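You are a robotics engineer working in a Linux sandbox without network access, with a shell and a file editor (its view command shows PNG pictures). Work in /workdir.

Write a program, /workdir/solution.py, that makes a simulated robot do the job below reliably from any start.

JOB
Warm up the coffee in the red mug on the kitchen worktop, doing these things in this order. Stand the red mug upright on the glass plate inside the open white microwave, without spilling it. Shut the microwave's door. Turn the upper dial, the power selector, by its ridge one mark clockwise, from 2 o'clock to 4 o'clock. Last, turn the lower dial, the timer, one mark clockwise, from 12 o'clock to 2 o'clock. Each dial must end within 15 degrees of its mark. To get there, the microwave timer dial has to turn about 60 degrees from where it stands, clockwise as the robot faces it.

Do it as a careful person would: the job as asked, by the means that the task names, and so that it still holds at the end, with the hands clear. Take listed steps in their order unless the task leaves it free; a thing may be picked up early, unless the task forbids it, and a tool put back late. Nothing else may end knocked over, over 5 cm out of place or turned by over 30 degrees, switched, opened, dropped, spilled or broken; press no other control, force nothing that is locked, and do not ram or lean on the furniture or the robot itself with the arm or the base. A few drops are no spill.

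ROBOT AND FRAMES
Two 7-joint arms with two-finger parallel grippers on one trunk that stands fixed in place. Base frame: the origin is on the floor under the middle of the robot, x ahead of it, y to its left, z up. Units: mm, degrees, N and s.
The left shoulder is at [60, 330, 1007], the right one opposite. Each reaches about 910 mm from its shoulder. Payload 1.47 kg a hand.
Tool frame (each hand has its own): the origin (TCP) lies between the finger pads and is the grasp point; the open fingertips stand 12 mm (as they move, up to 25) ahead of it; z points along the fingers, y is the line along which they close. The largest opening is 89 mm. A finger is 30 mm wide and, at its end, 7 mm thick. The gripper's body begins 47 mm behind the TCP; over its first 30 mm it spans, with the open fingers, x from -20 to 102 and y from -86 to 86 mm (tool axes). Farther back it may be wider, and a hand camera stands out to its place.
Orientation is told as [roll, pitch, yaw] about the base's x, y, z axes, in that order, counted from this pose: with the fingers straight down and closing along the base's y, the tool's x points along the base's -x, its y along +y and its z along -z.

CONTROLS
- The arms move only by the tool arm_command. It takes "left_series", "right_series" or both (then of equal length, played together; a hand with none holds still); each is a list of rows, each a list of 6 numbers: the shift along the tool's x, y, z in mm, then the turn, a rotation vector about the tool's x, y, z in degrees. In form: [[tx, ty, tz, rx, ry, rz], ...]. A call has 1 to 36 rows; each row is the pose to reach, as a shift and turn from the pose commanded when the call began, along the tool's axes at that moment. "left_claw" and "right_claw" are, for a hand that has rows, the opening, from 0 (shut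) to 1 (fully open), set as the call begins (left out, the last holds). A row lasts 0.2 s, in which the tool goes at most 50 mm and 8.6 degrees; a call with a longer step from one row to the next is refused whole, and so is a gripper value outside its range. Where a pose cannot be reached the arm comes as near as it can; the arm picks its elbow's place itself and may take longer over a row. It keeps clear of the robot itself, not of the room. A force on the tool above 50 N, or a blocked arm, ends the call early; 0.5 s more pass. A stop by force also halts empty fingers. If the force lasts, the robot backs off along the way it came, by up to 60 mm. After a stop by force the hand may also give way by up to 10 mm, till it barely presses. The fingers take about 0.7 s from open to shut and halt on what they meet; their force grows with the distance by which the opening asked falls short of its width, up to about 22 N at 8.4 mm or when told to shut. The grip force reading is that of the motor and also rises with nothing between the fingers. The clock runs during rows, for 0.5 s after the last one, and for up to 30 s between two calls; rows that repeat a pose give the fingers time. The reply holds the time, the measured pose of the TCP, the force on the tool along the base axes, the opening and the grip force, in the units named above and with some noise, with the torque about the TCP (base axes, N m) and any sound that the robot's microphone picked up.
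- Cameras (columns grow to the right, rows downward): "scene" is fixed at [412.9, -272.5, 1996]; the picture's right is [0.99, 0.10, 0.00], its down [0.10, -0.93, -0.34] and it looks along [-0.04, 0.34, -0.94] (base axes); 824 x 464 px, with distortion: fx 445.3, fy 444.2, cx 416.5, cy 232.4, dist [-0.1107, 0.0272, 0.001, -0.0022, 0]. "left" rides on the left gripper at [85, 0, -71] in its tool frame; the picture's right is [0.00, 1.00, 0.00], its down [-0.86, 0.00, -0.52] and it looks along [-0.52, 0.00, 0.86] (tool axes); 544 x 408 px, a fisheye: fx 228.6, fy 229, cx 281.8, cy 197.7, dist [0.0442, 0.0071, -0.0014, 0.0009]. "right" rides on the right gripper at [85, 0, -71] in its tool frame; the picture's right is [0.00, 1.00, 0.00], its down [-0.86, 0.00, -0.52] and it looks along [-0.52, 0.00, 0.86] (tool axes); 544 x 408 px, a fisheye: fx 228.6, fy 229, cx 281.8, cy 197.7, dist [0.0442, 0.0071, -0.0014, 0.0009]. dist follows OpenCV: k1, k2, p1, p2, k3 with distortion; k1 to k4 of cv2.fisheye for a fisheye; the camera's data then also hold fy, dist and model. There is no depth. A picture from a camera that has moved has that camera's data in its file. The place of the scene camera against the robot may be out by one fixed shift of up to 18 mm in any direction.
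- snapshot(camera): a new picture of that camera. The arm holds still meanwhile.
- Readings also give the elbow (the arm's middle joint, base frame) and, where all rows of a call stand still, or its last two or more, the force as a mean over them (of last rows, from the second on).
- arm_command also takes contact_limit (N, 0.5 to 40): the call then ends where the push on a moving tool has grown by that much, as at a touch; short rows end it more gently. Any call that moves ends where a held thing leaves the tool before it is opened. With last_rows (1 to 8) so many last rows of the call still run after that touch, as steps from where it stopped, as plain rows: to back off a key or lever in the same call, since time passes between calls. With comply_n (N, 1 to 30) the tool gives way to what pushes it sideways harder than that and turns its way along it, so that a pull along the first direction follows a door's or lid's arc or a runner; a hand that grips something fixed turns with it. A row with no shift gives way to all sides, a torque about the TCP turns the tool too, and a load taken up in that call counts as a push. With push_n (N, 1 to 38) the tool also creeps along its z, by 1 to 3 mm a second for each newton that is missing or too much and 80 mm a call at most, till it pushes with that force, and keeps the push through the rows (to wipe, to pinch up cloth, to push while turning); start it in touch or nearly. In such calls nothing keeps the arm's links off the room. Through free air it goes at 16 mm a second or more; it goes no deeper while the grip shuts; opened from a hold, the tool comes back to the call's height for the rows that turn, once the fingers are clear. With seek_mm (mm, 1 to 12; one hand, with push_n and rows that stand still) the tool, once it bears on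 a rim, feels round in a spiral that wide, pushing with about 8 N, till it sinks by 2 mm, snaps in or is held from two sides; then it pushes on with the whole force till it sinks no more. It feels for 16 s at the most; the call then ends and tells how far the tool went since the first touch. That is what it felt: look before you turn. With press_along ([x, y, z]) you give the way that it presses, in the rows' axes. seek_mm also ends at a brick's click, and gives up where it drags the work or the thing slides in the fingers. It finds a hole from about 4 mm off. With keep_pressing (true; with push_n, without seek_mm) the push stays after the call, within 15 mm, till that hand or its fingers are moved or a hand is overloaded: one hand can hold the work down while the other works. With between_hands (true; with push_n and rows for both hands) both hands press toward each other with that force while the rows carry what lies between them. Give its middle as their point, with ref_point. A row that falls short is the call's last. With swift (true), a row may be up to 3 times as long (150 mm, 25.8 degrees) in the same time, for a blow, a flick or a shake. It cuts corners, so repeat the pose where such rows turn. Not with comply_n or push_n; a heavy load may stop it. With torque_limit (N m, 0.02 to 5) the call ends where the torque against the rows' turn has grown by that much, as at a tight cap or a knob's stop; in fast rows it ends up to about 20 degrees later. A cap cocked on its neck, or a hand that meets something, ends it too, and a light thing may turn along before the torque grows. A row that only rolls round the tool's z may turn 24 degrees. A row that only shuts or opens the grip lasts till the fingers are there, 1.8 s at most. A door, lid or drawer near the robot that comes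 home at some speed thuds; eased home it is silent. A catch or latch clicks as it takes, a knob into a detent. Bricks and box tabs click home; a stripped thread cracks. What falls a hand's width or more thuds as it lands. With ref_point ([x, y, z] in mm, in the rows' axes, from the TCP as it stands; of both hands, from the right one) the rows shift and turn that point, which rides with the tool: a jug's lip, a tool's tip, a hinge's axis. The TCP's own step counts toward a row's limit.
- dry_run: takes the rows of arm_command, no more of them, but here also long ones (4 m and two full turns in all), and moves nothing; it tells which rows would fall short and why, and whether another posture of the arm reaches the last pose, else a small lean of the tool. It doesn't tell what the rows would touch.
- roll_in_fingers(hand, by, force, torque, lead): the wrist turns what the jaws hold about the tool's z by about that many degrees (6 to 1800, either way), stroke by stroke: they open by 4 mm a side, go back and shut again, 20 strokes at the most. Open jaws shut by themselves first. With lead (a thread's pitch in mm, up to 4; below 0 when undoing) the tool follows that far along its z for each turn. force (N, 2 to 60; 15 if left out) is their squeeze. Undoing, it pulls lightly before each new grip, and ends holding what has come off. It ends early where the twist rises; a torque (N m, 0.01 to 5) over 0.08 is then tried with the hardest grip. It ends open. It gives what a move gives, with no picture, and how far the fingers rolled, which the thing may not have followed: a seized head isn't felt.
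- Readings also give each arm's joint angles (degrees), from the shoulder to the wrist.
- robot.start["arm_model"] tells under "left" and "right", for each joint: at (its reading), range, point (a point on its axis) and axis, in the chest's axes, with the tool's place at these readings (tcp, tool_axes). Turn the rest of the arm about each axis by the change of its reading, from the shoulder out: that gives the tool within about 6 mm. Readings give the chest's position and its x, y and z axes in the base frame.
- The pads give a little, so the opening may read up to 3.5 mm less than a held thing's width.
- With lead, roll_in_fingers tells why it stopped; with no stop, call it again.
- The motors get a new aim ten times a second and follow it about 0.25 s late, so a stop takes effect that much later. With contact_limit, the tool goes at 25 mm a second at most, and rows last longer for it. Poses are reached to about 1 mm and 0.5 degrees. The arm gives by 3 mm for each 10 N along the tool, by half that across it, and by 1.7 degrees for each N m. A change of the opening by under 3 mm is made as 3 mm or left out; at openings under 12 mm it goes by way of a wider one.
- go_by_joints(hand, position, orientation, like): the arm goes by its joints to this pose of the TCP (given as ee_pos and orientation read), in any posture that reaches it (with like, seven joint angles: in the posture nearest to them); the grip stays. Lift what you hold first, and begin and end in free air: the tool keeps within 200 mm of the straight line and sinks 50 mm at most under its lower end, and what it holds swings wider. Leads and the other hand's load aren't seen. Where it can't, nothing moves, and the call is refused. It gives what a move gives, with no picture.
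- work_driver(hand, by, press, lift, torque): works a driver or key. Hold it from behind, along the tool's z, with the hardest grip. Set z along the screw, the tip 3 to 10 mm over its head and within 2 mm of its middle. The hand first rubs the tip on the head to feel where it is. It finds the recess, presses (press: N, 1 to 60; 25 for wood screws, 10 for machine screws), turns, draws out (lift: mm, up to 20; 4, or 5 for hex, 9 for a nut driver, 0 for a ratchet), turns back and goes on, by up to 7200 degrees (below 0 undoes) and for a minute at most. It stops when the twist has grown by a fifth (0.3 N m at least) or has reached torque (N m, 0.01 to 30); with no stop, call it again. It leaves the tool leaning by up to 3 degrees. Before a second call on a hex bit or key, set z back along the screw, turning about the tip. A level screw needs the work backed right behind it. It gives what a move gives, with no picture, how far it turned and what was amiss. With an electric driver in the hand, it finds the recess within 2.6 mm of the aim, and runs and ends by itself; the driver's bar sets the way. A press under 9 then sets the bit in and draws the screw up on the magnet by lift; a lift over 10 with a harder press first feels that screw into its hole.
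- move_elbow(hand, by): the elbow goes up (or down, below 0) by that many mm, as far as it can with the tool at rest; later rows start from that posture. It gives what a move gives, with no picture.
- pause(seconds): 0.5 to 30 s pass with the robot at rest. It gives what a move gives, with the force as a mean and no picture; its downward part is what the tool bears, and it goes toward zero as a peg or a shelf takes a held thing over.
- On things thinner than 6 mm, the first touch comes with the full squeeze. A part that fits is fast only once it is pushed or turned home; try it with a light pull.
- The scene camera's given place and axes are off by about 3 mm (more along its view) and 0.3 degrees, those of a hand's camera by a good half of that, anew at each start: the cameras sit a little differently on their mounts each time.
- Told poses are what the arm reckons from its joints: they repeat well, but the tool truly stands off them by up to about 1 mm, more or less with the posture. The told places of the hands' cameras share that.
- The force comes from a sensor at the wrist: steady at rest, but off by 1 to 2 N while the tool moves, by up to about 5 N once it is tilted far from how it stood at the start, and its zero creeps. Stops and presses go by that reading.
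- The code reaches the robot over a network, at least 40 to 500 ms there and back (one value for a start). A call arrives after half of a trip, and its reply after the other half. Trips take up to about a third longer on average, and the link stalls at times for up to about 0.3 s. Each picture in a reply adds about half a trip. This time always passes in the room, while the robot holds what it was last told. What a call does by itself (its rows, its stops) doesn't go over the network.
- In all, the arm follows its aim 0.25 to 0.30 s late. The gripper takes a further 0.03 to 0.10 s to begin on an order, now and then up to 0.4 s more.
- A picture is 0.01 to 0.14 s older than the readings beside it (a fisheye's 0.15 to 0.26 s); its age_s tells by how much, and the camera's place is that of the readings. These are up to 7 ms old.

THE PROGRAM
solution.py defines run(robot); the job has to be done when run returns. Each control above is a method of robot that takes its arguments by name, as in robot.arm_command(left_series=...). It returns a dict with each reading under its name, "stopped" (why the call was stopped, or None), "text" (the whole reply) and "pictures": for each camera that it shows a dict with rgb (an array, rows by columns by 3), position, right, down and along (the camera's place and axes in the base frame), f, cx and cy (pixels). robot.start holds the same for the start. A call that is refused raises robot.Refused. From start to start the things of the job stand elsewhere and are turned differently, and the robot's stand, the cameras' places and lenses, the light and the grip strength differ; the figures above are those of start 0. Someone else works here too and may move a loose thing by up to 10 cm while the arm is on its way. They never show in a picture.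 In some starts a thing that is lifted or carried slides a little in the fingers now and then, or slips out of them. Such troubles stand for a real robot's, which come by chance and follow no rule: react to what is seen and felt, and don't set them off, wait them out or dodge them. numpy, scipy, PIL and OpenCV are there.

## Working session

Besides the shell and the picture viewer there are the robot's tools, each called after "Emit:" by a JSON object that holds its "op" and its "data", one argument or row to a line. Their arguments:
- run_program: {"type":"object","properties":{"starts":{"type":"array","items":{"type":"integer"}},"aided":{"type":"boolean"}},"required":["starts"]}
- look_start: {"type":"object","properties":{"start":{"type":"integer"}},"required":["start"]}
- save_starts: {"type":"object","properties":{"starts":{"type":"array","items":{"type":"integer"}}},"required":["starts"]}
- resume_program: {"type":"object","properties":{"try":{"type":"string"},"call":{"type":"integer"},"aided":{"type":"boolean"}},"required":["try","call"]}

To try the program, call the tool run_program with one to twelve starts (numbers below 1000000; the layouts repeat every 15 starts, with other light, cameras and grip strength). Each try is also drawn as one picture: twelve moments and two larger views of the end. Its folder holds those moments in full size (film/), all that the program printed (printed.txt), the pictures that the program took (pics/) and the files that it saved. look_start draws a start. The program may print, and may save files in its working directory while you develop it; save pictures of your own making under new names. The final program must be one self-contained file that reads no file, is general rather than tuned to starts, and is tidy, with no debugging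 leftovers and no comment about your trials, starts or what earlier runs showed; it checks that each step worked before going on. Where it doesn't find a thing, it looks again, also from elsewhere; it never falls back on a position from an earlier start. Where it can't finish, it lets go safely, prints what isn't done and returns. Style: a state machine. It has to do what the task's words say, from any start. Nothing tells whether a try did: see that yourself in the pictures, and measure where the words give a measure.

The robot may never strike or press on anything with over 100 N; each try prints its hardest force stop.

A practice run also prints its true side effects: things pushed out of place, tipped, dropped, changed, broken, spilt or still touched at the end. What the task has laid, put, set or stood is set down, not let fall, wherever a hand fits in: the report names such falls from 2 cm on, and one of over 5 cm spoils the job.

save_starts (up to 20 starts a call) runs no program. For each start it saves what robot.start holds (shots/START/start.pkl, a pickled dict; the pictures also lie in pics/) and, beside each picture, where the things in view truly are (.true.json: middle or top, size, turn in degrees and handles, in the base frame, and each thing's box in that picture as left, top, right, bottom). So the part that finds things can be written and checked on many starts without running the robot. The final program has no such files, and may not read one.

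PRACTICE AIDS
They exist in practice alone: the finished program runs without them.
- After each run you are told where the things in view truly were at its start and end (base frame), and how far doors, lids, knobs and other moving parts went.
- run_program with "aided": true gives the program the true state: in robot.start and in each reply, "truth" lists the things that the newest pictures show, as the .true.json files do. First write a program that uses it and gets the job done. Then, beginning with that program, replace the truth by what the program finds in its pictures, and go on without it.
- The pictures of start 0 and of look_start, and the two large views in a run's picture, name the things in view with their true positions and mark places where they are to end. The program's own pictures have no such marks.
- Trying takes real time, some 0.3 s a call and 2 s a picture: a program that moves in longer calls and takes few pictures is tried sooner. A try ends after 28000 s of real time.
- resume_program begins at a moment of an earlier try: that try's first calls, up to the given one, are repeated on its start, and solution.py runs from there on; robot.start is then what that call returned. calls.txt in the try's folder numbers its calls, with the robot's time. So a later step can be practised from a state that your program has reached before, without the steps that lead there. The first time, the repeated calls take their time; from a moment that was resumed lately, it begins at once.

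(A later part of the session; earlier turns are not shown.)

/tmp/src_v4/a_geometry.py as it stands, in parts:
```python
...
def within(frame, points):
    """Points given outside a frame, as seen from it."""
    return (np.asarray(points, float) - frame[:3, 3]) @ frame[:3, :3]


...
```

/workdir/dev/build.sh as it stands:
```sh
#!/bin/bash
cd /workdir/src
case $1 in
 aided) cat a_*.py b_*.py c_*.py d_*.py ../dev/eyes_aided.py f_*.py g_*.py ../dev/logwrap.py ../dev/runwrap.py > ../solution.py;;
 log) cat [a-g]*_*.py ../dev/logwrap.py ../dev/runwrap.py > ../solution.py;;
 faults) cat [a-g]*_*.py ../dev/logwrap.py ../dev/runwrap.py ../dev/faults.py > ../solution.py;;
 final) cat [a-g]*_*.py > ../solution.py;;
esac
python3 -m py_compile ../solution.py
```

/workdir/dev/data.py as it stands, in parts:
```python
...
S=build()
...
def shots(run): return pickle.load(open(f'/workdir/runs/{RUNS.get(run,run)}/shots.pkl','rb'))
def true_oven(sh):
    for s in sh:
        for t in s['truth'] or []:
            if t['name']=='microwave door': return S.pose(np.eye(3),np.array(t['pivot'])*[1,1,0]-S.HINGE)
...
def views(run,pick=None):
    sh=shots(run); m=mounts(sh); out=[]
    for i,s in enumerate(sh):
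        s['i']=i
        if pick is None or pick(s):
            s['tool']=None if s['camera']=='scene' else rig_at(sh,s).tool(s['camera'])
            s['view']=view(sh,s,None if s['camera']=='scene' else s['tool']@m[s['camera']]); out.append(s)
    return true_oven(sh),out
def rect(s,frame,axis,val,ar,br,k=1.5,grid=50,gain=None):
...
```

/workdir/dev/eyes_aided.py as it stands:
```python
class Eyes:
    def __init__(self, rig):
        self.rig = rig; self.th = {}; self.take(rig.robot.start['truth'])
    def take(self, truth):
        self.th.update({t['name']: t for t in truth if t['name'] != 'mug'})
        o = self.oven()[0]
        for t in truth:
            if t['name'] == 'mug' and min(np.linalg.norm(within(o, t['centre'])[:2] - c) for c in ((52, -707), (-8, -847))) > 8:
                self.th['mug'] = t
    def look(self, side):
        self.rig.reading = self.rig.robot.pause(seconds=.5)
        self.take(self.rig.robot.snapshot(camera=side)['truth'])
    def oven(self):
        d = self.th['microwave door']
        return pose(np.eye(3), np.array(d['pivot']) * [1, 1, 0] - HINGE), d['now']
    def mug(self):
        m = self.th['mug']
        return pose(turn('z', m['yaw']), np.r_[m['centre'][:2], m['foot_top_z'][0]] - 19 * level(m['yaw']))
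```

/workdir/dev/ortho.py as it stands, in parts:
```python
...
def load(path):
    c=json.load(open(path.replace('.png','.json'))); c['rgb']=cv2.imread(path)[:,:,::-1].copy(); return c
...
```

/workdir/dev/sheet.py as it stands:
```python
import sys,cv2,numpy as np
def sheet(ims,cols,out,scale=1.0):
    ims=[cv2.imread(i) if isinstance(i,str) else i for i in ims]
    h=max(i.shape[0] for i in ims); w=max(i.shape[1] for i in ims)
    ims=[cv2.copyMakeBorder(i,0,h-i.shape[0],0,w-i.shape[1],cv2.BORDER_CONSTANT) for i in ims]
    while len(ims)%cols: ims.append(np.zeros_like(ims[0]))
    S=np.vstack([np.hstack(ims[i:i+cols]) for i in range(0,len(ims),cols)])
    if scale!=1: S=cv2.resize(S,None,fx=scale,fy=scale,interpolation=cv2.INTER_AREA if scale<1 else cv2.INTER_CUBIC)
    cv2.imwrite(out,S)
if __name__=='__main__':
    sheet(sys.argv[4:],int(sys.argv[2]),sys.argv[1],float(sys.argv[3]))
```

Emit:
{"op": "run_program", "data": {
  "starts": [1013,1014,1015,1016,1017,1018,1019,52341,77702,130913,261844,408275]
}}

```text
start 1013: the program ran to its end; ended at 278 s after 104 calls; force stops 0; side effects: none; picture: runs/017_start1013/film.png
truly, at the start (base frame, mm): mug middle [509.0, -346.0, 957.0], turned 85.0 degrees; microwave plate top [834.0, 227.0, 902.0], turned -90.0 degrees; microwave door middle [482.0, 394.0, 991.0], turned to 90.0 degrees (shut 0.0, open 100.0); microwave power dial middle [640.0, 6.0, 1044.0], turned to 60.0 degrees (shut 0.0, open 180.0); microwave timer dial middle [640.0, 6.0, 947.0], turned to 0.0 degrees (shut 0.0, open 300.0); pod lid middle [739.0, -300.0, 1148.0], turned to -0.0 degrees (shut 0.0, open 85.0); tea towel middle [792.0, 180.0, 1123.0], its own corners [[906.0, 347.0, 1121.0], [901.0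, 345.0, 1123.0], [902.0, 338.0, 1124.0], [902.0, 333.0, 1126.0]], 27% lying open
truly, at the end (base frame, mm): mug middle [831.0, 222.0, 949.0], turned -137.0 degrees; microwave door middle [668.0, 236.0, 991.0], turned to -0.0 degrees (shut 0.0, open 100.0); microwave power dial middle [640.0, 6.0, 1044.0], turned to 120.0 degrees (shut 0.0, open 180.0); microwave timer dial middle [640.0, 6.0, 947.0], turned to 59.1 degrees (shut 0.0, open 300.0)
truly, parts that move: microwave door turns from 0 (shut) to 100 (open) degrees: 90 at the start, -0 to 90 on the way, -0 at the end; microwave power dial turns from 0 (shut) to 180 (open) degrees: 60 at the start, 59.9 to 120 on the way, 120 at the end; microwave timer dial turns from 0 (shut) to 300 (open) degrees: 0 at the start, 0 to 65.8 on the way, 59.1 at the end; pod lid turns from 0 (shut) to 85 (open) degrees: -0 at the start, -0 to -0 on the way, -0 at the end; coffee maker power button slides from 0 (shut) to 3 (open) mm: -0 at the start, -0 to -0 on the way, -0 at the end; brew button slides from 0 (shut) to 3 (open) mm: -0 at the start, -0 to -0 on the way, -0 at the end; top drawer slides from 0 (shut) to 455 (open) mm: 0 at the start, 0 to 0 on the way, 0 at the end; second drawer slides from 0 (shut) to 455 (open) mm: 0 at the start, 0 to 0 on the way, 0 at the end
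The coffee is warming up.

start 1014: the program ran to its end; ended at 470 s after 168 calls; force stops 0; side effects: none; picture: runs/017_start1014/film.png
truly, at the start (base frame, mm): mug middle [459.0, -628.0, 957.0], turned -146.0 degrees; microwave plate top [733.0, -23.0, 902.0], turned -90.0 degrees; microwave door middle [382.0, 144.0, 991.0], turned to 90.0 degrees (shut 0.0, open 100.0); microwave power dial middle [540.0, -244.0, 1044.0], turned to 60.0 degrees (shut 0.0, open 180.0); microwave timer dial middle [540.0, -244.0, 947.0], turned to 0.0 degrees (shut 0.0, open 300.0); tea towel middle [692.0, -70.0, 1123.0], its own corners [[806.0, 97.0, 1121.0], [801.0, 95.0, 1123.0], [802.0, 88.0, 1124.0], [802.0, 83.0, 1126.0]], 27% lying open; pod lid middle [639.0, -550.0, 1148.0], turned to -0.0 degrees (shut 0.0, open 85.0); microwave turntable middle [733.0, -23.0, 898.0], turned to 0.0 degrees (shut 0.0, open 90.0)
truly, at the end (base frame, mm): mug middle [459.0, -628.0, 957.0], turned -146.0 degrees; microwave plate top [733.0, -23.0, 902.0], turned -90.0 degrees; microwave door middle [382.0, 144.0, 991.0], turned to 90.0 degrees (shut 0.0, open 100.0); microwave power dial middle [540.0, -244.0, 1044.0], turned to 60.0 degrees (shut 0.0, open 180.0); microwave timer dial middle [540.0, -244.0, 947.0], turned to 0.0 degrees (shut 0.0, open 300.0); pod lid middle [639.0, -550.0, 1148.0], turned to -0.0 degrees (shut 0.0, open 85.0)
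truly, parts that move: microwave door turns from 0 (shut) to 100 (open) degrees: 90 at the start, 90 to 90 on the way, 90 at the end; microwave power dial turns from 0 (shut) to 180 (open) degrees: 60 at the start, 60 to 60 on the way, 60 at the end; microwave timer dial turns from 0 (shut) to 300 (open) degrees: 0 at the start, 0 to 0 on the way, 0 at the end; pod lid turns from 0 (shut) to 85 (open) degrees: -0 at the start, -0 to -0 on the way, -0 at the end; microwave turntable turns from 0 (shut) to 90 (open) degrees: 0 at the start, 0 to 0 on the way, 0 at the end; coffee maker power button slides from 0 (shut) to 3 (open) mm: -0 at the start, -0 to -0 on the way, -0 at the end; brew button slides from 0 (shut) to 3 (open) mm: -0 at the start, -0 to -0 on the way, -0 at the end; top drawer slides from 0 (shut) to 455 (open) mm: 0 at the start, 0 to 0 on the way, 0 at the end
Setback: the right hand was stopped: stopped in row 6 (right hand): the force on the tool changed by as much as was asked; the commanded pose now lies on the row's line, as far along as the tool got
Setback: the right hand was stopped: stopped in row 6 (right hand): the force on the tool changed by as much as was asked; the commanded pose now lies on the row's line, as far along as the tool got
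Setback: the right hand was stopped: stopped in row 6 (right hand): the force on the tool changed by as much as was asked; the commanded pose now lies on the row's line, as far along as the tool got
Setback: the right hand was stopped: stopped in row 6 (right hand): the force on the tool changed by as much as was asked; the commanded pose now lies on the row's line, as far along as the tool got
Setback: the right hand was stopped: stopped in row 6 (right hand): the force on the tool changed by as much as was asked; the commanded pose now lies on the row's line, as far along as the tool got
Setback: the right hand was stopped: stopped in row 7 (right hand): the force on the tool changed by as much as was asked; the commanded pose now lies on the row's line, as far along as the tool got
Setback: the right hand was stopped: stopped in row 7 (right hand): the force on the tool changed by as much as was asked; the commanded pose now lies on the row's line, as far along as the tool got
Setback: the right hand was stopped: stopped in row 6 (right hand): the force on the tool changed by as much as was asked; the commanded pose now lies on the row's line, as far along as the tool got
Not done: stand the red mug on the plate, shut the door, turn the power selector, turn the timer

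start 1015: the program ran to its end; ended at 236 s after 85 calls; force stops 0; side effects: none; picture: runs/017_start1015/film.png
truly, at the start (base frame, mm): mug middle [421.0, -379.0, 957.0], turned -36.0 degrees; microwave plate top [734.0, 227.0, 902.0], turned -90.0 degrees; microwave door middle [382.0, 394.0, 991.0], turned to 90.0 degrees (shut 0.0, open 100.0); microwave power dial middle [540.0, 6.0, 1044.0], turned to 60.0 degrees (shut 0.0, open 180.0); microwave timer dial middle [540.0, 6.0, 947.0], turned to 0.0 degrees (shut 0.0, open 300.0); pod lid middle [639.0, -300.0, 1148.0], turned to -0.0 degrees (shut 0.0, open 85.0); tea towel middle [692.0, 180.0, 1123.0], its own corners [[806.0, 347.0, 1121.0], [801.0, 345.0, 1123.0], [802.0, 338.0, 1124.0], [802.0, 333.0, 1126.0]], 27% lying open; brew button middle [736.0, -332.0, 1114.0], slid to -0.0 (shut 0.0, open 3.0)
truly, at the end (base frame, mm): mug middle [726.0, 226.0, 949.0], turned 149.0 degrees; microwave door middle [568.0, 236.0, 991.0], turned to -0.0 degrees (shut 0.0, open 100.0); microwave power dial middle [540.0, 6.0, 1044.0], turned to 120.1 degrees (shut 0.0, open 180.0); microwave timer dial middle [540.0, 6.0, 947.0], turned to 60.2 degrees (shut 0.0, open 300.0); mug middle [546.0, -620.0, 957.0], turned -60.0 degrees
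truly, parts that move: microwave door turns from 0 (shut) to 100 (open) degrees: 90 at the start, -0 to 90 on the way, -0 at the end; microwave power dial turns from 0 (shut) to 180 (open) degrees: 60 at the start, 59.2 to 120.1 on the way, 120.1 at the end; microwave timer dial turns from 0 (shut) to 300 (open) degrees: 0 at the start, 0 to 66.2 on the way, 60.2 at the end; pod lid turns from 0 (shut) to 85 (open) degrees: -0 at the start, -0 to -0 on the way, -0 at the end; brew button slides from 0 (shut) to 3 (open) mm: -0 at the start, -0 to -0 on the way, -0 at the end; glass wall unit door turns from 0 (shut) to 108 (open) degrees: 0 at the start, 0 to 0 on the way, 0 at the end; top drawer slides from 0 (shut) to 455 (open) mm: 0 at the start, 0 to 0 on the way, 0 at the end; second drawer slides from 0 (shut) to 455 (open) mm: 0 at the start, 0 to 0 on the way, 0 at the end
The coffee is warming up.

start 1016: the program ran to its end; ended at 334 s after 115 calls; force stops 0; side effects: none; picture: runs/017_start1016/film.png
truly, at the start (base frame, mm): mug middle [631.0, -181.0, 957.0], turned 50.0 degrees; microwave plate top [933.0, 228.0, 902.0], turned -90.0 degrees; microwave door middle [582.0, 394.0, 991.0], turned to 90.0 degrees (shut 0.0, open 100.0); microwave power dial middle [740.0, 7.0, 1044.0], turned to 60.0 degrees (shut 0.0, open 180.0); microwave timer dial middle [740.0, 7.0, 947.0], turned to 0.0 degrees (shut 0.0, open 300.0)
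truly, at the end (base frame, mm): mug middle [962.0, 222.0, 949.0], turned -174.0 degrees; microwave door middle [768.0, 236.0, 991.0], turned to -0.0 degrees (shut 0.0, open 100.0); microwave power dial middle [740.0, 7.0, 1044.0], turned to 119.9 degrees (shut 0.0, open 180.0); microwave timer dial middle [740.0, 7.0, 947.0], turned to 59.5 degrees (shut 0.0, open 300.0)
truly, parts that move: microwave door turns from 0 (shut) to 100 (open) degrees: 90 at the start, -0 to 90 on the way, -0 at the end; microwave power dial turns from 0 (shut) to 180 (open) degrees: 60 at the start, 60 to 119.9 on the way, 119.9 at the end; microwave timer dial turns from 0 (shut) to 300 (open) degrees: 0 at the start, 0 to 65.7 on the way, 59.5 at the end; pod lid turns from 0 (shut) to 85 (open) degrees: -0 at the start, -0 to -0 on the way, -0 at the end; brew button slides from 0 (shut) to 3 (open) mm: -0 at the start, -0 to -0 on the way, -0 at the end; top drawer slides from 0 (shut) to 455 (open) mm: 0 at the start, 0 to 0 on the way, 0 at the end; second drawer slides from 0 (shut) to 455 (open) mm: 0 at the start, 0 to 0 on the way, 0 at the end; microwave turntable turns from 0 (shut) to 90 (open) degrees: 0 at the start, 0 to 585.7 on the way, 585.7 at the end
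The coffee is warming up.

start 1017: the program ran to its end; ended at 296 s after 107 calls; force stops 0; side effects: none; picture: runs/017_start1017/film.png
truly, at the start (base frame, mm): mug middle [671.0, -288.0, 957.0], turned -92.0 degrees; microwave plate top [934.0, 227.0, 902.0], turned -90.0 degrees; microwave door middle [582.0, 394.0, 991.0], turned to 90.0 degrees (shut 0.0, open 100.0); microwave power dial middle [740.0, 6.0, 1044.0], turned to 60.0 degrees (shut 0.0, open 180.0); microwave timer dial middle [740.0, 6.0, 947.0], turned to 0.0 degrees (shut 0.0, open 300.0)
truly, at the end (base frame, mm): mug middle [922.0, 218.0, 949.0], turned 168.0 degrees; microwave door middle [768.0, 236.0, 991.0], turned to -0.0 degrees (shut 0.0, open 100.0); microwave power dial middle [740.0, 6.0, 1044.0], turned to 120.4 degrees (shut 0.0, open 180.0); microwave timer dial middle [740.0, 6.0, 947.0], turned to 60.2 degrees (shut 0.0, open 300.0)
truly, parts that move: microwave door turns from 0 (shut) to 100 (open) degrees: 90 at the start, -0 to 90 on the way, -0 at the end; microwave power dial turns from 0 (shut) to 180 (open) degrees: 60 at the start, 59.7 to 120.4 on the way, 120.4 at the end; microwave timer dial turns from 0 (shut) to 300 (open) degrees: 0 at the start, 0 to 65.9 on the way, 60.2 at the end; pod lid turns from 0 (shut) to 85 (open) degrees: -0 at the start, -0 to -0 on the way, -0 at the end; coffee maker power button slides from 0 (shut) to 3 (open) mm: -0 at the start, -0 to -0 on the way, -0 at the end; top drawer slides from 0 (shut) to 455 (open) mm: 0 at the start, 0 to 0 on the way, 0 at the end; second drawer slides from 0 (shut) to 455 (open) mm: 0 at the start, 0 to 0 on the way, 0 at the end; microwave turntable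 turns from 0 (shut) to 90 (open) degrees: 0 at the start, 0 to 604.3 on the way, 604.3 at the end
The coffee is warming up.

start 1018: the program ran to its end; ended at 223 s after 84 calls; force stops 0; side effects: none; picture: runs/017_start1018/film.png
truly, at the start (base frame, mm): mug middle [595.0, -191.0, 957.0], turned 29.0 degrees; microwave plate top [884.0, 277.0, 902.0], turned -90.0 degrees; microwave door middle [532.0, 444.0, 991.0], turned to 90.0 degrees (shut 0.0, open 100.0); microwave power dial middle [690.0, 56.0, 1044.0], turned to 60.0 degrees (shut 0.0, open 180.0); microwave timer dial middle [690.0, 56.0, 947.0], turned to 0.0 degrees (shut 0.0, open 300.0)
truly, at the end (base frame, mm): mug middle [880.0, 268.0, 949.0], turned -170.0 degrees; microwave door middle [718.0, 286.0, 991.0], turned to -0.0 degrees (shut 0.0, open 100.0); microwave power dial middle [690.0, 56.0, 1044.0], turned to 120.1 degrees (shut 0.0, open 180.0); microwave timer dial middle [690.0, 56.0, 947.0], turned to 59.2 degrees (shut 0.0, open 300.0)
truly, parts that move: microwave door turns from 0 (shut) to 100 (open) degrees: 90 at the start, -0 to 90 on the way, -0 at the end; microwave power dial turns from 0 (shut) to 180 (open) degrees: 60 at the start, 59.9 to 120.1 on the way, 120.1 at the end; microwave timer dial turns from 0 (shut) to 300 (open) degrees: 0 at the start, 0 to 65.4 on the way, 59.2 at the end; pod lid turns from 0 (shut) to 85 (open) degrees: -0 at the start, -0 to -0 on the way, -0 at the end; brew button slides from 0 (shut) to 3 (open) mm: -0 at the start, -0 to -0 on the way, -0 at the end; top drawer slides from 0 (shut) to 455 (open) mm: 0 at the start, 0 to 0 on the way, 0 at the end; second drawer slides from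 0 (shut) to 455 (open) mm: 0 at the start, 0 to 0 on the way, 0 at the end; microwave turntable turns from 0 (shut) to 90 (open) degrees: 0 at the start, 0 to 357.4 on the way, 357.4 at the end
The coffee is warming up.

start 1019: the program ran to its end; ended at 325 s after 118 calls; force stops 0; side effects: none; picture: runs/017_start1019/film.png
truly, at the start (base frame, mm): mug middle [605.0, -417.0, 957.0], turned 169.0 degrees; microwave plate top [883.0, -23.0, 902.0], turned -90.0 degrees; microwave door middle [532.0, 144.0, 991.0], turned to 90.0 degrees (shut 0.0, open 100.0); microwave power dial middle [690.0, -244.0, 1044.0], turned to 60.0 degrees (shut 0.0, open 180.0); microwave timer dial middle [690.0, -244.0, 947.0], turned to 0.0 degrees (shut 0.0, open 300.0)
truly, at the end (base frame, mm): mug middle [888.0, -25.0, 949.0], turned -88.0 degrees; microwave door middle [718.0, -14.0, 991.0], turned to -0.0 degrees (shut 0.0, open 100.0); microwave power dial middle [690.0, -244.0, 1044.0], turned to 119.9 degrees (shut 0.0, open 180.0); microwave timer dial middle [690.0, -244.0, 947.0], turned to 59.0 degrees (shut 0.0, open 300.0)
truly, parts that move: microwave door turns from 0 (shut) to 100 (open) degrees: 90 at the start, -0 to 90 on the way, -0 at the end; microwave power dial turns from 0 (shut) to 180 (open) degrees: 60 at the start, 59.8 to 119.9 on the way, 119.9 at the end; microwave timer dial turns from 0 (shut) to 300 (open) degrees: 0 at the start, 0 to 66 on the way, 59 at the end; pod lid turns from 0 (shut) to 85 (open) degrees: -0 at the start, -0 to -0 on the way, -0 at the end; top drawer slides from 0 (shut) to 455 (open) mm: 0 at the start, 0 to 0 on the way, 0 at the end; second drawer slides from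 0 (shut) to 455 (open) mm: 0 at the start, 0 to 0 on the way, 0 at the end; microwave turntable turns from 0 (shut) to 90 (open) degrees: 0 at the start, 0 to 365.3 on the way, 365.3 at the end; coffee maker power button slides from 0 (shut) to 3 (open) mm: -0 at the start, -0 to -0 on the way, -0 at the end
The coffee is warming up.

start 52341: the program ran to its end; ended at 277 s after 112 calls; force stops 0; side effects: none; picture: runs/017_start52341/film.png
truly, at the start (base frame, mm): mug middle [625.0, -376.0, 957.0], turned 72.0 degrees; microwave plate top [934.0, 227.0, 902.0], turned -90.0 degrees; microwave door middle [582.0, 394.0, 991.0], turned to 90.0 degrees (shut 0.0, open 100.0); microwave power dial middle [740.0, 6.0, 1044.0], turned to 60.0 degrees (shut 0.0, open 180.0); microwave timer dial middle [740.0, 6.0, 947.0], turned to 0.0 degrees (shut 0.0, open 300.0)
truly, at the end (base frame, mm): mug middle [928.0, 226.0, 949.0], turned 135.0 degrees; microwave door middle [768.0, 236.0, 991.0], turned to -0.0 degrees (shut 0.0, open 100.0); microwave power dial middle [740.0, 6.0, 1044.0], turned to 120.2 degrees (shut 0.0, open 180.0); microwave timer dial middle [740.0, 6.0, 947.0], turned to 59.9 degrees (shut 0.0, open 300.0)
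truly, parts that move: microwave door turns from 0 (shut) to 100 (open) degrees: 90 at the start, -0 to 90 on the way, -0 at the end; microwave power dial turns from 0 (shut) to 180 (open) degrees: 60 at the start, 59.6 to 120.2 on the way, 120.2 at the end; microwave timer dial turns from 0 (shut) to 300 (open) degrees: 0 at the start, 0 to 65.8 on the way, 59.9 at the end; pod lid turns from 0 (shut) to 85 (open) degrees: -0 at the start, -0 to -0 on the way, -0 at the end; brew button slides from 0 (shut) to 3 (open) mm: -0 at the start, -0 to -0 on the way, -0 at the end; top drawer slides from 0 (shut) to 455 (open) mm: 0 at the start, 0 to 0 on the way, 0 at the end; microwave turntable turns from 0 (shut) to 90 (open) degrees: 0 at the start, 0 to 619.1 on the way, 619.1 at the end; second drawer slides from 0 (shut) to 455 (open) mm: 0 at the start, 0 to 0 on the way, 0 at the end
The coffee is warming up.

start 77702: the program ran to its end; ended at 288 s after 109 calls; force stops 0; side effects: none; picture: runs/017_start77702/film.png
truly, at the start (base frame, mm): mug middle [525.0, -424.0, 957.0], turned 153.0 degrees; microwave plate top [834.0, 227.0, 902.0], turned -90.0 degrees; microwave door middle [482.0, 394.0, 991.0], turned to 90.0 degrees (shut 0.0, open 100.0); microwave power dial middle [640.0, 6.0, 1044.0], turned to 60.0 degrees (shut 0.0, open 180.0); microwave timer dial middle [640.0, 6.0, 947.0], turned to 0.0 degrees (shut 0.0, open 300.0); pod lid middle [739.0, -300.0, 1148.0], turned to -0.0 degrees (shut 0.0, open 85.0)
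truly, at the end (base frame, mm): mug middle [833.0, 224.0, 949.0], turned -154.0 degrees; microwave door middle [668.0, 236.0, 991.0], turned to -0.0 degrees (shut 0.0, open 100.0); microwave power dial middle [640.0, 6.0, 1044.0], turned to 120.3 degrees (shut 0.0, open 180.0); microwave timer dial middle [640.0, 6.0, 947.0], turned to 59.7 degrees (shut 0.0, open 300.0)
truly, parts that move: microwave door turns from 0 (shut) to 100 (open) degrees: 90 at the start, -0 to 90 on the way, -0 at the end; microwave power dial turns from 0 (shut) to 180 (open) degrees: 60 at the start, 59.2 to 120.3 on the way, 120.3 at the end; microwave timer dial turns from 0 (shut) to 300 (open) degrees: 0 at the start, 0 to 66 on the way, 59.7 at the end; pod lid turns from 0 (shut) to 85 (open) degrees: -0 at the start, -0 to -0 on the way, -0 at the end; brew button slides from 0 (shut) to 3 (open) mm: -0 at the start, -0 to -0 on the way, -0 at the end; kettle lid turns from 0 (shut) to 82 (open) degrees: -0 at the start, -0 to -0 on the way, -0 at the end; kettle switch turns from 0 (shut) to 14 (open) degrees: 0 at the start, 0 to 0 on the way, 0 at the end; top drawer slides from 0 (shut) to 455 (open) mm: 0 at the start, 0 to 0 on the way, 0 at the end
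The coffee is warming up.

start 130913: the program ran to its end; ended at 260 s after 105 calls; force stops 0; side effects: none; picture: runs/017_start130913/film.png
truly, at the start (base frame, mm): mug middle [510.0, -346.0, 957.0], turned 85.0 degrees; microwave plate top [833.0, 228.0, 902.0], turned -90.0 degrees; microwave door middle [482.0, 394.0, 991.0], turned to 90.0 degrees (shut 0.0, open 100.0); microwave power dial middle [640.0, 7.0, 1044.0], turned to 60.0 degrees (shut 0.0, open 180.0); microwave timer dial middle [640.0, 7.0, 947.0], turned to 0.0 degrees (shut 0.0, open 300.0); tea towel middle [792.0, 180.0, 1123.0], its own corners [[906.0, 347.0, 1121.0], [901.0, 345.0, 1123.0], [902.0, 338.0, 1124.0], [902.0, 334.0, 1126.0]], 27% lying open
truly, at the end (base frame, mm): mug middle [830.0, 228.0, 949.0], turned 164.0 degrees; microwave door middle [668.0, 236.0, 991.0], turned to -0.0 degrees (shut 0.0, open 100.0); microwave power dial middle [640.0, 7.0, 1044.0], turned to 119.8 degrees (shut 0.0, open 180.0); microwave timer dial middle [640.0, 7.0, 947.0], turned to 59.6 degrees (shut 0.0, open 300.0)
truly, parts that move: microwave door turns from 0 (shut) to 100 (open) degrees: 90 at the start, -0 to 90 on the way, -0 at the end; microwave power dial turns from 0 (shut) to 180 (open) degrees: 60 at the start, 60 to 119.8 on the way, 119.8 at the end; microwave timer dial turns from 0 (shut) to 300 (open) degrees: 0 at the start, 0 to 65.8 on the way, 59.6 at the end; pod lid turns from 0 (shut) to 85 (open) degrees: -0 at the start, -0 to -0 on the way, -0 at the end; top drawer slides from 0 (shut) to 455 (open) mm: 0 at the start, 0 to 0 on the way, 0 at the end; second drawer slides from 0 (shut) to 455 (open) mm: 0 at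 the start, 0 to 0 on the way, 0 at the end; microwave turntable turns from 0 (shut) to 90 (open) degrees: 0 at the start, 0 to 354.1 on the way, 354.1 at the end; coffee maker power button slides from 0 (shut) to 3 (open) mm: -0 at the start, -0 to -0 on the way, -0 at the end
The coffee is warming up.

start 261844: the program ran to its end; ended at 272 s after 110 calls; force stops 0; side effects: none; picture: runs/017_start261844/film.png
truly, at the start (base frame, mm): mug middle [595.0, -233.0, 957.0], turned 159.0 degrees; microwave plate top [884.0, 277.0, 902.0], turned -90.0 degrees; microwave door middle [532.0, 444.0, 991.0], turned to 90.0 degrees (shut 0.0, open 100.0); microwave power dial middle [690.0, 56.0, 1044.0], turned to 60.0 degrees (shut 0.0, open 180.0); microwave timer dial middle [690.0, 56.0, 947.0], turned to 0.0 degrees (shut 0.0, open 300.0); mug middle [696.0, -570.0, 957.0], turned -60.0 degrees; mug middle [756.0, -430.0, 957.0], turned -120.0 degrees
truly, at the end (base frame, mm): mug middle [881.0, 279.0, 949.0], turned 149.0 degrees; microwave door middle [718.0, 286.0, 991.0], turned to -0.0 degrees (shut 0.0, open 100.0); microwave power dial middle [690.0, 56.0, 1044.0], turned to 120.1 degrees (shut 0.0, open 180.0); microwave timer dial middle [690.0, 56.0, 947.0], turned to 60.0 degrees (shut 0.0, open 300.0)
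truly, parts that move: microwave door turns from 0 (shut) to 100 (open) degrees: 90 at the start, -0 to 90 on the way, -0 at the end; microwave power dial turns from 0 (shut) to 180 (open) degrees: 60 at the start, 58.7 to 120.1 on the way, 120.1 at the end; microwave timer dial turns from 0 (shut) to 300 (open) degrees: 0 at the start, 0 to 66.1 on the way, 60 at the end; pod lid turns from 0 (shut) to 85 (open) degrees: -0 at the start, -0 to -0 on the way, -0 at the end; coffee maker power button slides from 0 (shut) to 3 (open) mm: -0 at the start, -0 to -0 on the way, -0 at the end; brew button slides from 0 (shut) to 3 (open) mm: -0 at the start, -0 to -0 on the way, -0 at the end; top drawer slides from 0 (shut) to 455 (open) mm: 0 at the start, 0 to 0 on the way, 0 at the end; second drawer slides from 0 (shut) to 455 (open) mm: 0 at the start, 0 to 0 on the way, 0 at the end
The coffee is warming up.

start 408275: the program ran to its end; ended at 198 s after 81 calls; force stops 0; side effects: none; picture: runs/017_start408275/film.png
truly, at the start (base frame, mm): mug middle [459.0, -333.0, 957.0], turned -62.0 degrees; microwave plate top [734.0, 227.0, 902.0], turned -90.0 degrees; microwave door middle [382.0, 394.0, 991.0], turned to 90.0 degrees (shut 0.0, open 100.0); microwave power dial middle [540.0, 6.0, 1044.0], turned to 60.0 degrees (shut 0.0, open 180.0); microwave timer dial middle [540.0, 6.0, 947.0], turned to 0.0 degrees (shut 0.0, open 300.0); pod lid middle [639.0, -300.0, 1148.0], turned to -0.0 degrees (shut 0.0, open 85.0); tea towel middle [692.0, 180.0, 1123.0], its own corners [[806.0, 347.0, 1121.0], [801.0, 345.0, 1123.0], [802.0, 338.0, 1124.0], [802.0, 333.0, 1126.0]], 27% lying open; coffee maker power button middle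 [736.0, -268.0, 1114.0], slid to -0.0 (shut 0.0, open 3.0); brew button middle [736.0, -332.0, 1114.0], slid to -0.0 (shut 0.0, open 3.0); pod coffee maker middle [730.0, -300.0, 1036.0], turned -90.0 degrees
truly, at the end (base frame, mm): mug middle [730.0, 233.0, 949.0], turned 162.0 degrees; microwave door middle [568.0, 236.0, 991.0], turned to -0.0 degrees (shut 0.0, open 100.0); microwave power dial middle [540.0, 6.0, 1044.0], turned to 120.1 degrees (shut 0.0, open 180.0); microwave timer dial middle [540.0, 6.0, 947.0], turned to 59.9 degrees (shut 0.0, open 300.0); mug middle [546.0, -620.0, 957.0], turned -60.0 degrees
truly, parts that move: microwave door turns from 0 (shut) to 100 (open) degrees: 90 at the start, -0 to 90 on the way, -0 at the end; microwave power dial turns from 0 (shut) to 180 (open) degrees: 60 at the start, 59.2 to 120.1 on the way, 120.1 at the end; microwave timer dial turns from 0 (shut) to 300 (open) degrees: 0 at the start, 0 to 66.4 on the way, 59.9 at the end; pod lid turns from 0 (shut) to 85 (open) degrees: -0 at the start, -0 to -0 on the way, -0 at the end; coffee maker power button slides from 0 (shut) to 3 (open) mm: -0 at the start, -0 to -0 on the way, -0 at the end; brew button slides from 0 (shut) to 3 (open) mm: -0 at the start, -0 to -0 on the way, -0 at the end; microwave turntable turns from 0 (shut) to 90 (open) degrees: 0 at the start, 0 to 525.7 on the way, 525.7 at the end; top drawer slides from 0 (shut) to 455 (open) mm: 0 at the start, 0 to 0 on the way, 0 at the end
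The coffee is warming up.
```

View /workdir/runs/017_start1014/film.png

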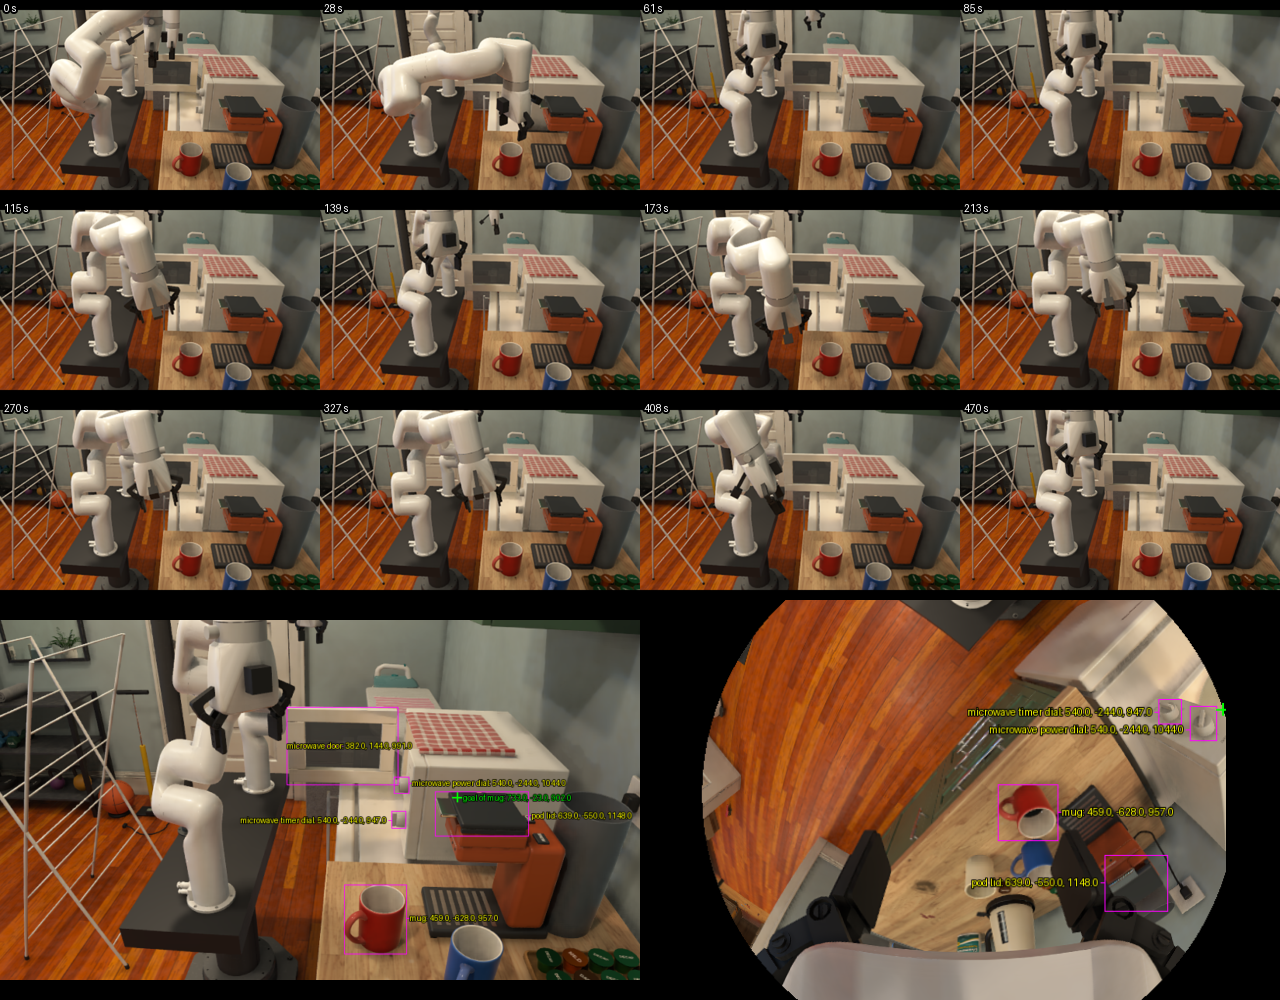

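```bash
cd /workdir/runs/017_start1014; ls; ls pics | head -24 | tr '\n' ' '; sed -n 1,45p calls.txt | cut -c1-150; cd ..; grep -E "begin|take_mug" 010_start2[0-9]/notes.txt 008_start24/notes.txt | grep -E "start24" | cut -c1-140
```

```text
calls.txt
film
film.png
pics
printed.txt
solution.py
000_left.json 000_left.png 000_right.json 000_right.png 000_scene.json 000_scene.png 002_left.json 002_left.png 004_right.json 004_right.png 009_right.json 009_right.png 015_right.json 015_right.png 024_right.json 024_right.png 035_left.json 035_left.png 043_right.json 043_right.png 049_right.json 049_right.png 058_right.json 058_right.png 1 1.1 s pause
2 1.2 s snapshot
3 2.4 s pause
4 2.5 s snapshot
5 10.9 s arm_command
6 14.0 s arm_command
7 15.1 s pause
8 15.2 s snapshot
9 22.6 s arm_command
10 26.5 s arm_command
11 27.7 s pause
12 27.8 s snapshot
13 29.8 s arm_command
14 31.4 s arm_command
15 32.5 s arm_command
16 38.1 s arm_command
17 43.5 s arm_command
18 44.6 s pause
19 44.8 s snapshot
20 49.2 s arm_command
21 51.3 s arm_command
22 53.7 s arm_command
23 60.6 s arm_command
24 64.8 s arm_command
25 69.7 s arm_command
26 71.0 s pause
27 71.1 s snapshot
28 78.6 s arm_command
29 80.8 s arm_command
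30 84.7 s arm_command
31 87.5 s arm_command
32 88.6 s pause
33 88.7 s snapshot
34 97.2 s arm_command
35 103.1 s arm_command
36 104.2 s pause
37 104.3 s snapshot
38 106.3 s arm_command
39 108.0 s arm_command
40 109.2 s arm_command
41 115.4 s arm_command
42 120.3 s arm_command
43 121.4 s pause
44 121.5 s snapshot
45 126.2 s arm_command
008_start24/notes.txt:10   begin -> right room 167  2.0s
008_start24/notes.txt:12   begin -> None 0.0s
008_start24/notes.txt:14   begin -> right room 62 readying_move ['right', 0, 0] 2.5s
008_start24/notes.txt:14 == take_mug ()
008_start24/notes.txt:44   begin -> right room 31 loading_move ['right', -48, -8, 165] 5.1s
008_start24/notes.txt:44 == take_mug ()
008_start24/notes.txt:80   begin -> left room 93  2.8s
008_start24/notes.txt:94   begin -> right room 85 dial_move ['power', 'right', 180] 9.0s
008_start24/notes.txt:114   begin -> left room 64 dial_move ['timer', 'left', 0] 7.7s
```

```bash
cd /workdir; dev/build.sh log; echo -e "\nMOST_SETBACKS = 2" >> solution.py; grep -n "take_mug" runs/008_start24/log.txt | head -8 | cut -c1-260
```

```text
15:15 take_mug t=45.1 pause None {'seconds': 0.5} p=[250.4, 560.0, 1269.8] F=[0.1, -0.1, -0.2] M=[0.01, 0.01, 0.0] w=88.8 q=[-150, -45, 38, 81, 36, 132, 135] p=[472.2, -618.9, 1093.3] F=[0.1, -0.1, 0.3] M=[0.01, 0.03, 0.0] w=88.8 q=[-27, 6, -8, 90, 1, 85, -70]
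16:16 take_mug snapshot right #6
17:17 take_mug t=47.6 arm_c right {'right_series': 6} p=[474.7, -617.4, 1034.9] F=[0.0, -0.1, 0.3] M=[0.01, 0.0, 0.0] w=88.8 q=[-27, 5, -8, 100, 1, 75, -69]
18:18 take_mug t=48.8 pause None {'seconds': 0.5} p=[250.4, 559.9, 1269.8] F=[0.1, 0.0, -0.1] M=[0.0, 0.02, 0.01] w=88.8 q=[-150, -45, 38, 81, 36, 132, 135] p=[474.7, -617.5, 1034.5] F=[0.0, 0.0, 0.1] M=[0.0, 0.01, 0.0] w=88.8 q=[-27, 5, -8, 100, 1, 75, -69]
19:19 take_mug snapshot right #7
20:20 take_mug t=52.7 arm_c right {'right_series': 14, 'contact_limit': 4} p=[474.3, -618.0, 983.0] F=[0.1, 0.1, -0.3] M=[-0.01, 0.02, 0.0] w=88.8 q=[-27, 6, -8, 107, 1, 67, -70]
21:21 take_mug t=53.9 pause None {'seconds': 0.5} p=[250.4, 559.9, 1269.8] F=[0.1, 0.1, -0.1] M=[-0.01, 0.02, 0.01] w=88.8 q=[-150, -45, 38, 81, 36, 132, 135] p=[474.2, -618.0, 983.2] F=[0.1, 0.0, 0.0] M=[-0.01, 0.02, 0.0] w=88.8 q=[-27, 6, -8, 107, 1, 67, -70
22:22 take_mug snapshot right #8
```

Emit:
{"op": "run_program", "data": {
  "starts": [1014],
  "aided": true
}}

```text
start 1014: the program ran to its end; ended at 130 s after 43 calls; force stops 0; side effects: none; picture: runs/018_start1014/film.png
truly, at the start (base frame, mm): mug middle [459.0, -628.0, 957.0], turned -146.0 degrees; microwave plate top [733.0, -23.0, 902.0], turned -90.0 degrees; microwave door middle [382.0, 144.0, 991.0], turned to 90.0 degrees (shut 0.0, open 100.0); microwave power dial middle [540.0, -244.0, 1044.0], turned to 60.0 degrees (shut 0.0, open 180.0); microwave timer dial middle [540.0, -244.0, 947.0], turned to 0.0 degrees (shut 0.0, open 300.0); tea towel middle [692.0, -70.0, 1123.0], its own corners [[806.0, 97.0, 1121.0], [801.0, 95.0, 1123.0], [802.0, 88.0, 1124.0], [802.0, 83.0, 1126.0]], 27% lying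 open; pod lid middle [639.0, -550.0, 1148.0], turned to -0.0 degrees (shut 0.0, open 85.0); microwave turntable middle [733.0, -23.0, 898.0], turned to 0.0 degrees (shut 0.0, open 90.0)
truly, at the end (base frame, mm): mug middle [459.0, -628.0, 957.0], turned -146.0 degrees; microwave plate top [733.0, -23.0, 902.0], turned -90.0 degrees; microwave door middle [382.0, 144.0, 991.0], turned to 90.0 degrees (shut 0.0, open 100.0); microwave power dial middle [540.0, -244.0, 1044.0], turned to 60.0 degrees (shut 0.0, open 180.0); microwave timer dial middle [540.0, -244.0, 947.0], turned to 0.0 degrees (shut 0.0, open 300.0); pod lid middle [639.0, -550.0, 1148.0], turned to -0.0 degrees (shut 0.0, open 85.0)
truly, parts that move: microwave door turns from 0 (shut) to 100 (open) degrees: 90 at the start, 90 to 90 on the way, 90 at the end; microwave power dial turns from 0 (shut) to 180 (open) degrees: 60 at the start, 60 to 60 on the way, 60 at the end; microwave timer dial turns from 0 (shut) to 300 (open) degrees: 0 at the start, 0 to 0 on the way, 0 at the end; pod lid turns from 0 (shut) to 85 (open) degrees: -0 at the start, -0 to -0 on the way, -0 at the end; microwave turntable turns from 0 (shut) to 90 (open) degrees: 0 at the start, 0 to 0 on the way, 0 at the end; coffee maker power button slides from 0 (shut) to 3 (open) mm: -0 at the start, -0 to -0 on the way, -0 at the end; brew button slides from 0 (shut) to 3 (open) mm: -0 at the start, -0 to -0 on the way, -0 at the end; top drawer slides from 0 (shut) to 455 (open) mm: 0 at the start, 0 to 0 on the way, 0 at the end
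Setback: the right hand was stopped: stopped in row 7 (right hand): the force on the tool changed by as much as was asked; the commanded pose now lies on the row's line, as far along as the tool got
Setback: the right hand was stopped: stopped in row 7 (right hand): the force on the tool changed by as much as was asked; the commanded pose now lies on the row's line, as far along as the tool got
Not done: stand the red mug on the plate, shut the door, turn the power selector, turn the timer
cpu 23 sag []
```

```bash
cd /workdir/runs/018_start1014; sed -n 9,16p log.txt | cut -c1-330 | sed 's/p=\[[^]]*\] F=[^w]*w=88.8 q=[^]]*] p=/p=/'; sed -n 36,40p log.txt | cut -c1-230; grep -E "begin|handle" notes.txt | cut -c1-100 | head
```

```text
9 reach_for_mug t=22.1 arm_c right {'right_series': 20} p=[415.6, -604.8, 1105.5] F=[-0.1, 0.3, -0.2] M=[-0.04, -0.02, 0.01] w=88.8 q=[73, -65, -57, 96, -54, 112, -98]
10 reach_for_mug t=26.0 arm_c right {'right_series': 16} p=[470.5, -619.4, 1092.7] F=[0.1, 0.2, 0.1] M=[-0.02, 0.03, 0.01] w=88.8 q=[81, -50, -74, 87, -50, 104, -35]
11 take_mug t=27.1 pause None {'seconds': 0.5} p=[470.5, -619.4, 1092.8] F=[0.1, 0.2, 0.3] M=[-0.03, 0.01, 0.01] w=88.8 q=[81, -50, -74, 87, -50, 104, -35]
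12 take_mug snapshot right #6
13 take_mug t=29.3 arm_c right {'right_series': 15, 'contact_limit': 4} p=[471.2, -618.7, 1081.6] F=[-0.6, 0.2, 0.2] M=[0.03, -0.06, 0.09] w=88.8 q=[80, -51, -74, 89, -50, 102, -34] STOP stopped in row 7 (right hand): the force on the tool changed by as much as was asked; the commanded pose now lies on the row's line, as far alo
14 back_off t=30.9 arm_c right {'right_series': 5, 'right_claw': 1.0} p=[471.2, -618.8, 1081.8] F=[-1.0, -0.1, 0.2] M=[0.03, -0.1, 0.06] w=88.8 q=[80, -50, -74, 89, -50, 102, -34]
15 back_off t=32.0 arm_c right {'right_series': 2} p=[470.7, -618.9, 1092.1] F=[-0.2, 0.0, -0.2] M=[-0.01, -0.03, 0.01] w=88.8 q=[81, -49, -75, 86, -49, 104, -35]
16 find_mug t=37.7 arm_c right {'right_series': 21} p=[414.0, -645.8, 1192.6] F=[0.1, -0.1, 0.1] M=[0.01, 0.03, 0.0] w=88.8 q=[50, -37, -61, 92, -35, 91, 46]
36 take_mug t=104.8 pause None {'seconds': 0.5} p=[250.4, 560.1, 1270.4] F=[0.3, 0.4, -0.3] M=[-0.07, 0.05, 0.01] w=88.8 q=[-80, -22, 18, 85, 8, 116, 170] p=[470.2, -617.9, 1092.6] F=[-0.2, -0.1, -0.2] M=[0.03, -0.03, 0.01] w=88.8
37 take_mug snapshot right #10
38 take_mug t=107.0 arm_c right {'right_series': 15, 'contact_limit': 4} p=[470.8, -618.5, 1081.6] F=[-0.9, 0.2, 0.2] M=[0.0, -0.09, 0.05] w=88.8 q=[104, -6, -137, 93, -4, 82, -64] STOP stopped in row 7 (right hand): the force on 
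39 back_off t=108.6 arm_c right {'right_series': 5, 'right_claw': 1.0} p=[470.8, -618.5, 1081.8] F=[-2.4, 0.8, -0.1] M=[-0.04, -0.19, 0.18] w=88.8 q=[104, -6, -137, 93, -4, 82, -64]
40 back_off t=109.7 arm_c right {'right_series': 2} p=[470.0, -617.5, 1092.4] F=[0.2, -0.3, -0.3] M=[0.05, 0.05, 0.01] w=88.8 q=[104, -7, -136, 90, -4, 85, -64]
6   begin -> right room 166  1.3s
8   find_handle -> [470.7, -619.7, 910.0]/-146.1
8   begin -> None 0.0s
10   begin -> right room 60 readying_move ['right', 0] 2.3s
12   find_handle -> [474.1, -617.0, 910.0]/-148.1
17   begin -> right room 205  0.8s
19   find_handle -> None
19   begin -> None 0.1s
25   begin -> left room 194  5.0s
27   begin -> None 0.1s
```

```bash
cd /workdir/dev; python3 - <<'EOF'
from data import *
import json
seen={}
for f in glob.glob('/workdir/runs/0*/shots.pkl')[-25:]:
    sh=pickle.load(open(f,'rb')); o=true_oven(sh)
    if o is None: continue
    for s in sh:
        for t in s['truth'] or []:
            c=t.get('centre',t.get('top'))
            if c is None: continue
            p=S.within(o,c)
            if t['name'] not in seen and not t['name'].startswith(('microwave','mug','tea')) and p[0]<300 and -1000<p[1]<0: seen[t['name']]=1; print(t['name'],p.round(),t.get('size'),t.get('yaw'),{k:v for k,v in t.items() if 'handle' in k and 0})
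o,vs=views('018_start1014')
s=vs[6]; print(s['tag'],S.within(o,s['view'].position).round())
ims=[rect(s,o,'z',1158,(-440,-620),(120,-40),k=2.6,grid=20,gain=2)]
s=vs[5]; print(s['tag'],S.within(o,s['view'].position).round())
ims.append(rect(s,o,'z',1158,(-440,-620),(120,-40),k=2.6,grid=20,gain=2))
cv2.imwrite('/tmp/cm.png',np.hstack(ims))
EOF
```

```text
pod lid [  85. -527. 1148.] None None {}
brew button [ 182. -559. 1114.] None None {}
pod coffee maker [ 176. -527. 1036.] [130.0, 328.0, 252.0] -90.0 {}
top drawer [  50. -650.  779.] None None {}
coffee pod [ 203. -659.  928.] [39.0, 39.0, 27.0] -90.0 {}
second drawer [  50. -650.  635.] None None {}
coffee maker power button [ 182. -495. 1114.] None None {}
used coffee pod [ 112. -857.  923.] [39.0, 39.0, 27.0] -150.0 {}
tumbler [ 212.  -30. 1484.] [80.0, 78.0, 92.0] -103.0 {}
kettle lid [ 243. -952. 1125.] None None {}
pod tray [ 272. -707.  917.] [160.0, 200.0, 15.0] -90.0 {}
take_mug [ -15. -549. 1160.]
find_mug [-352. -544. 1227.]
```

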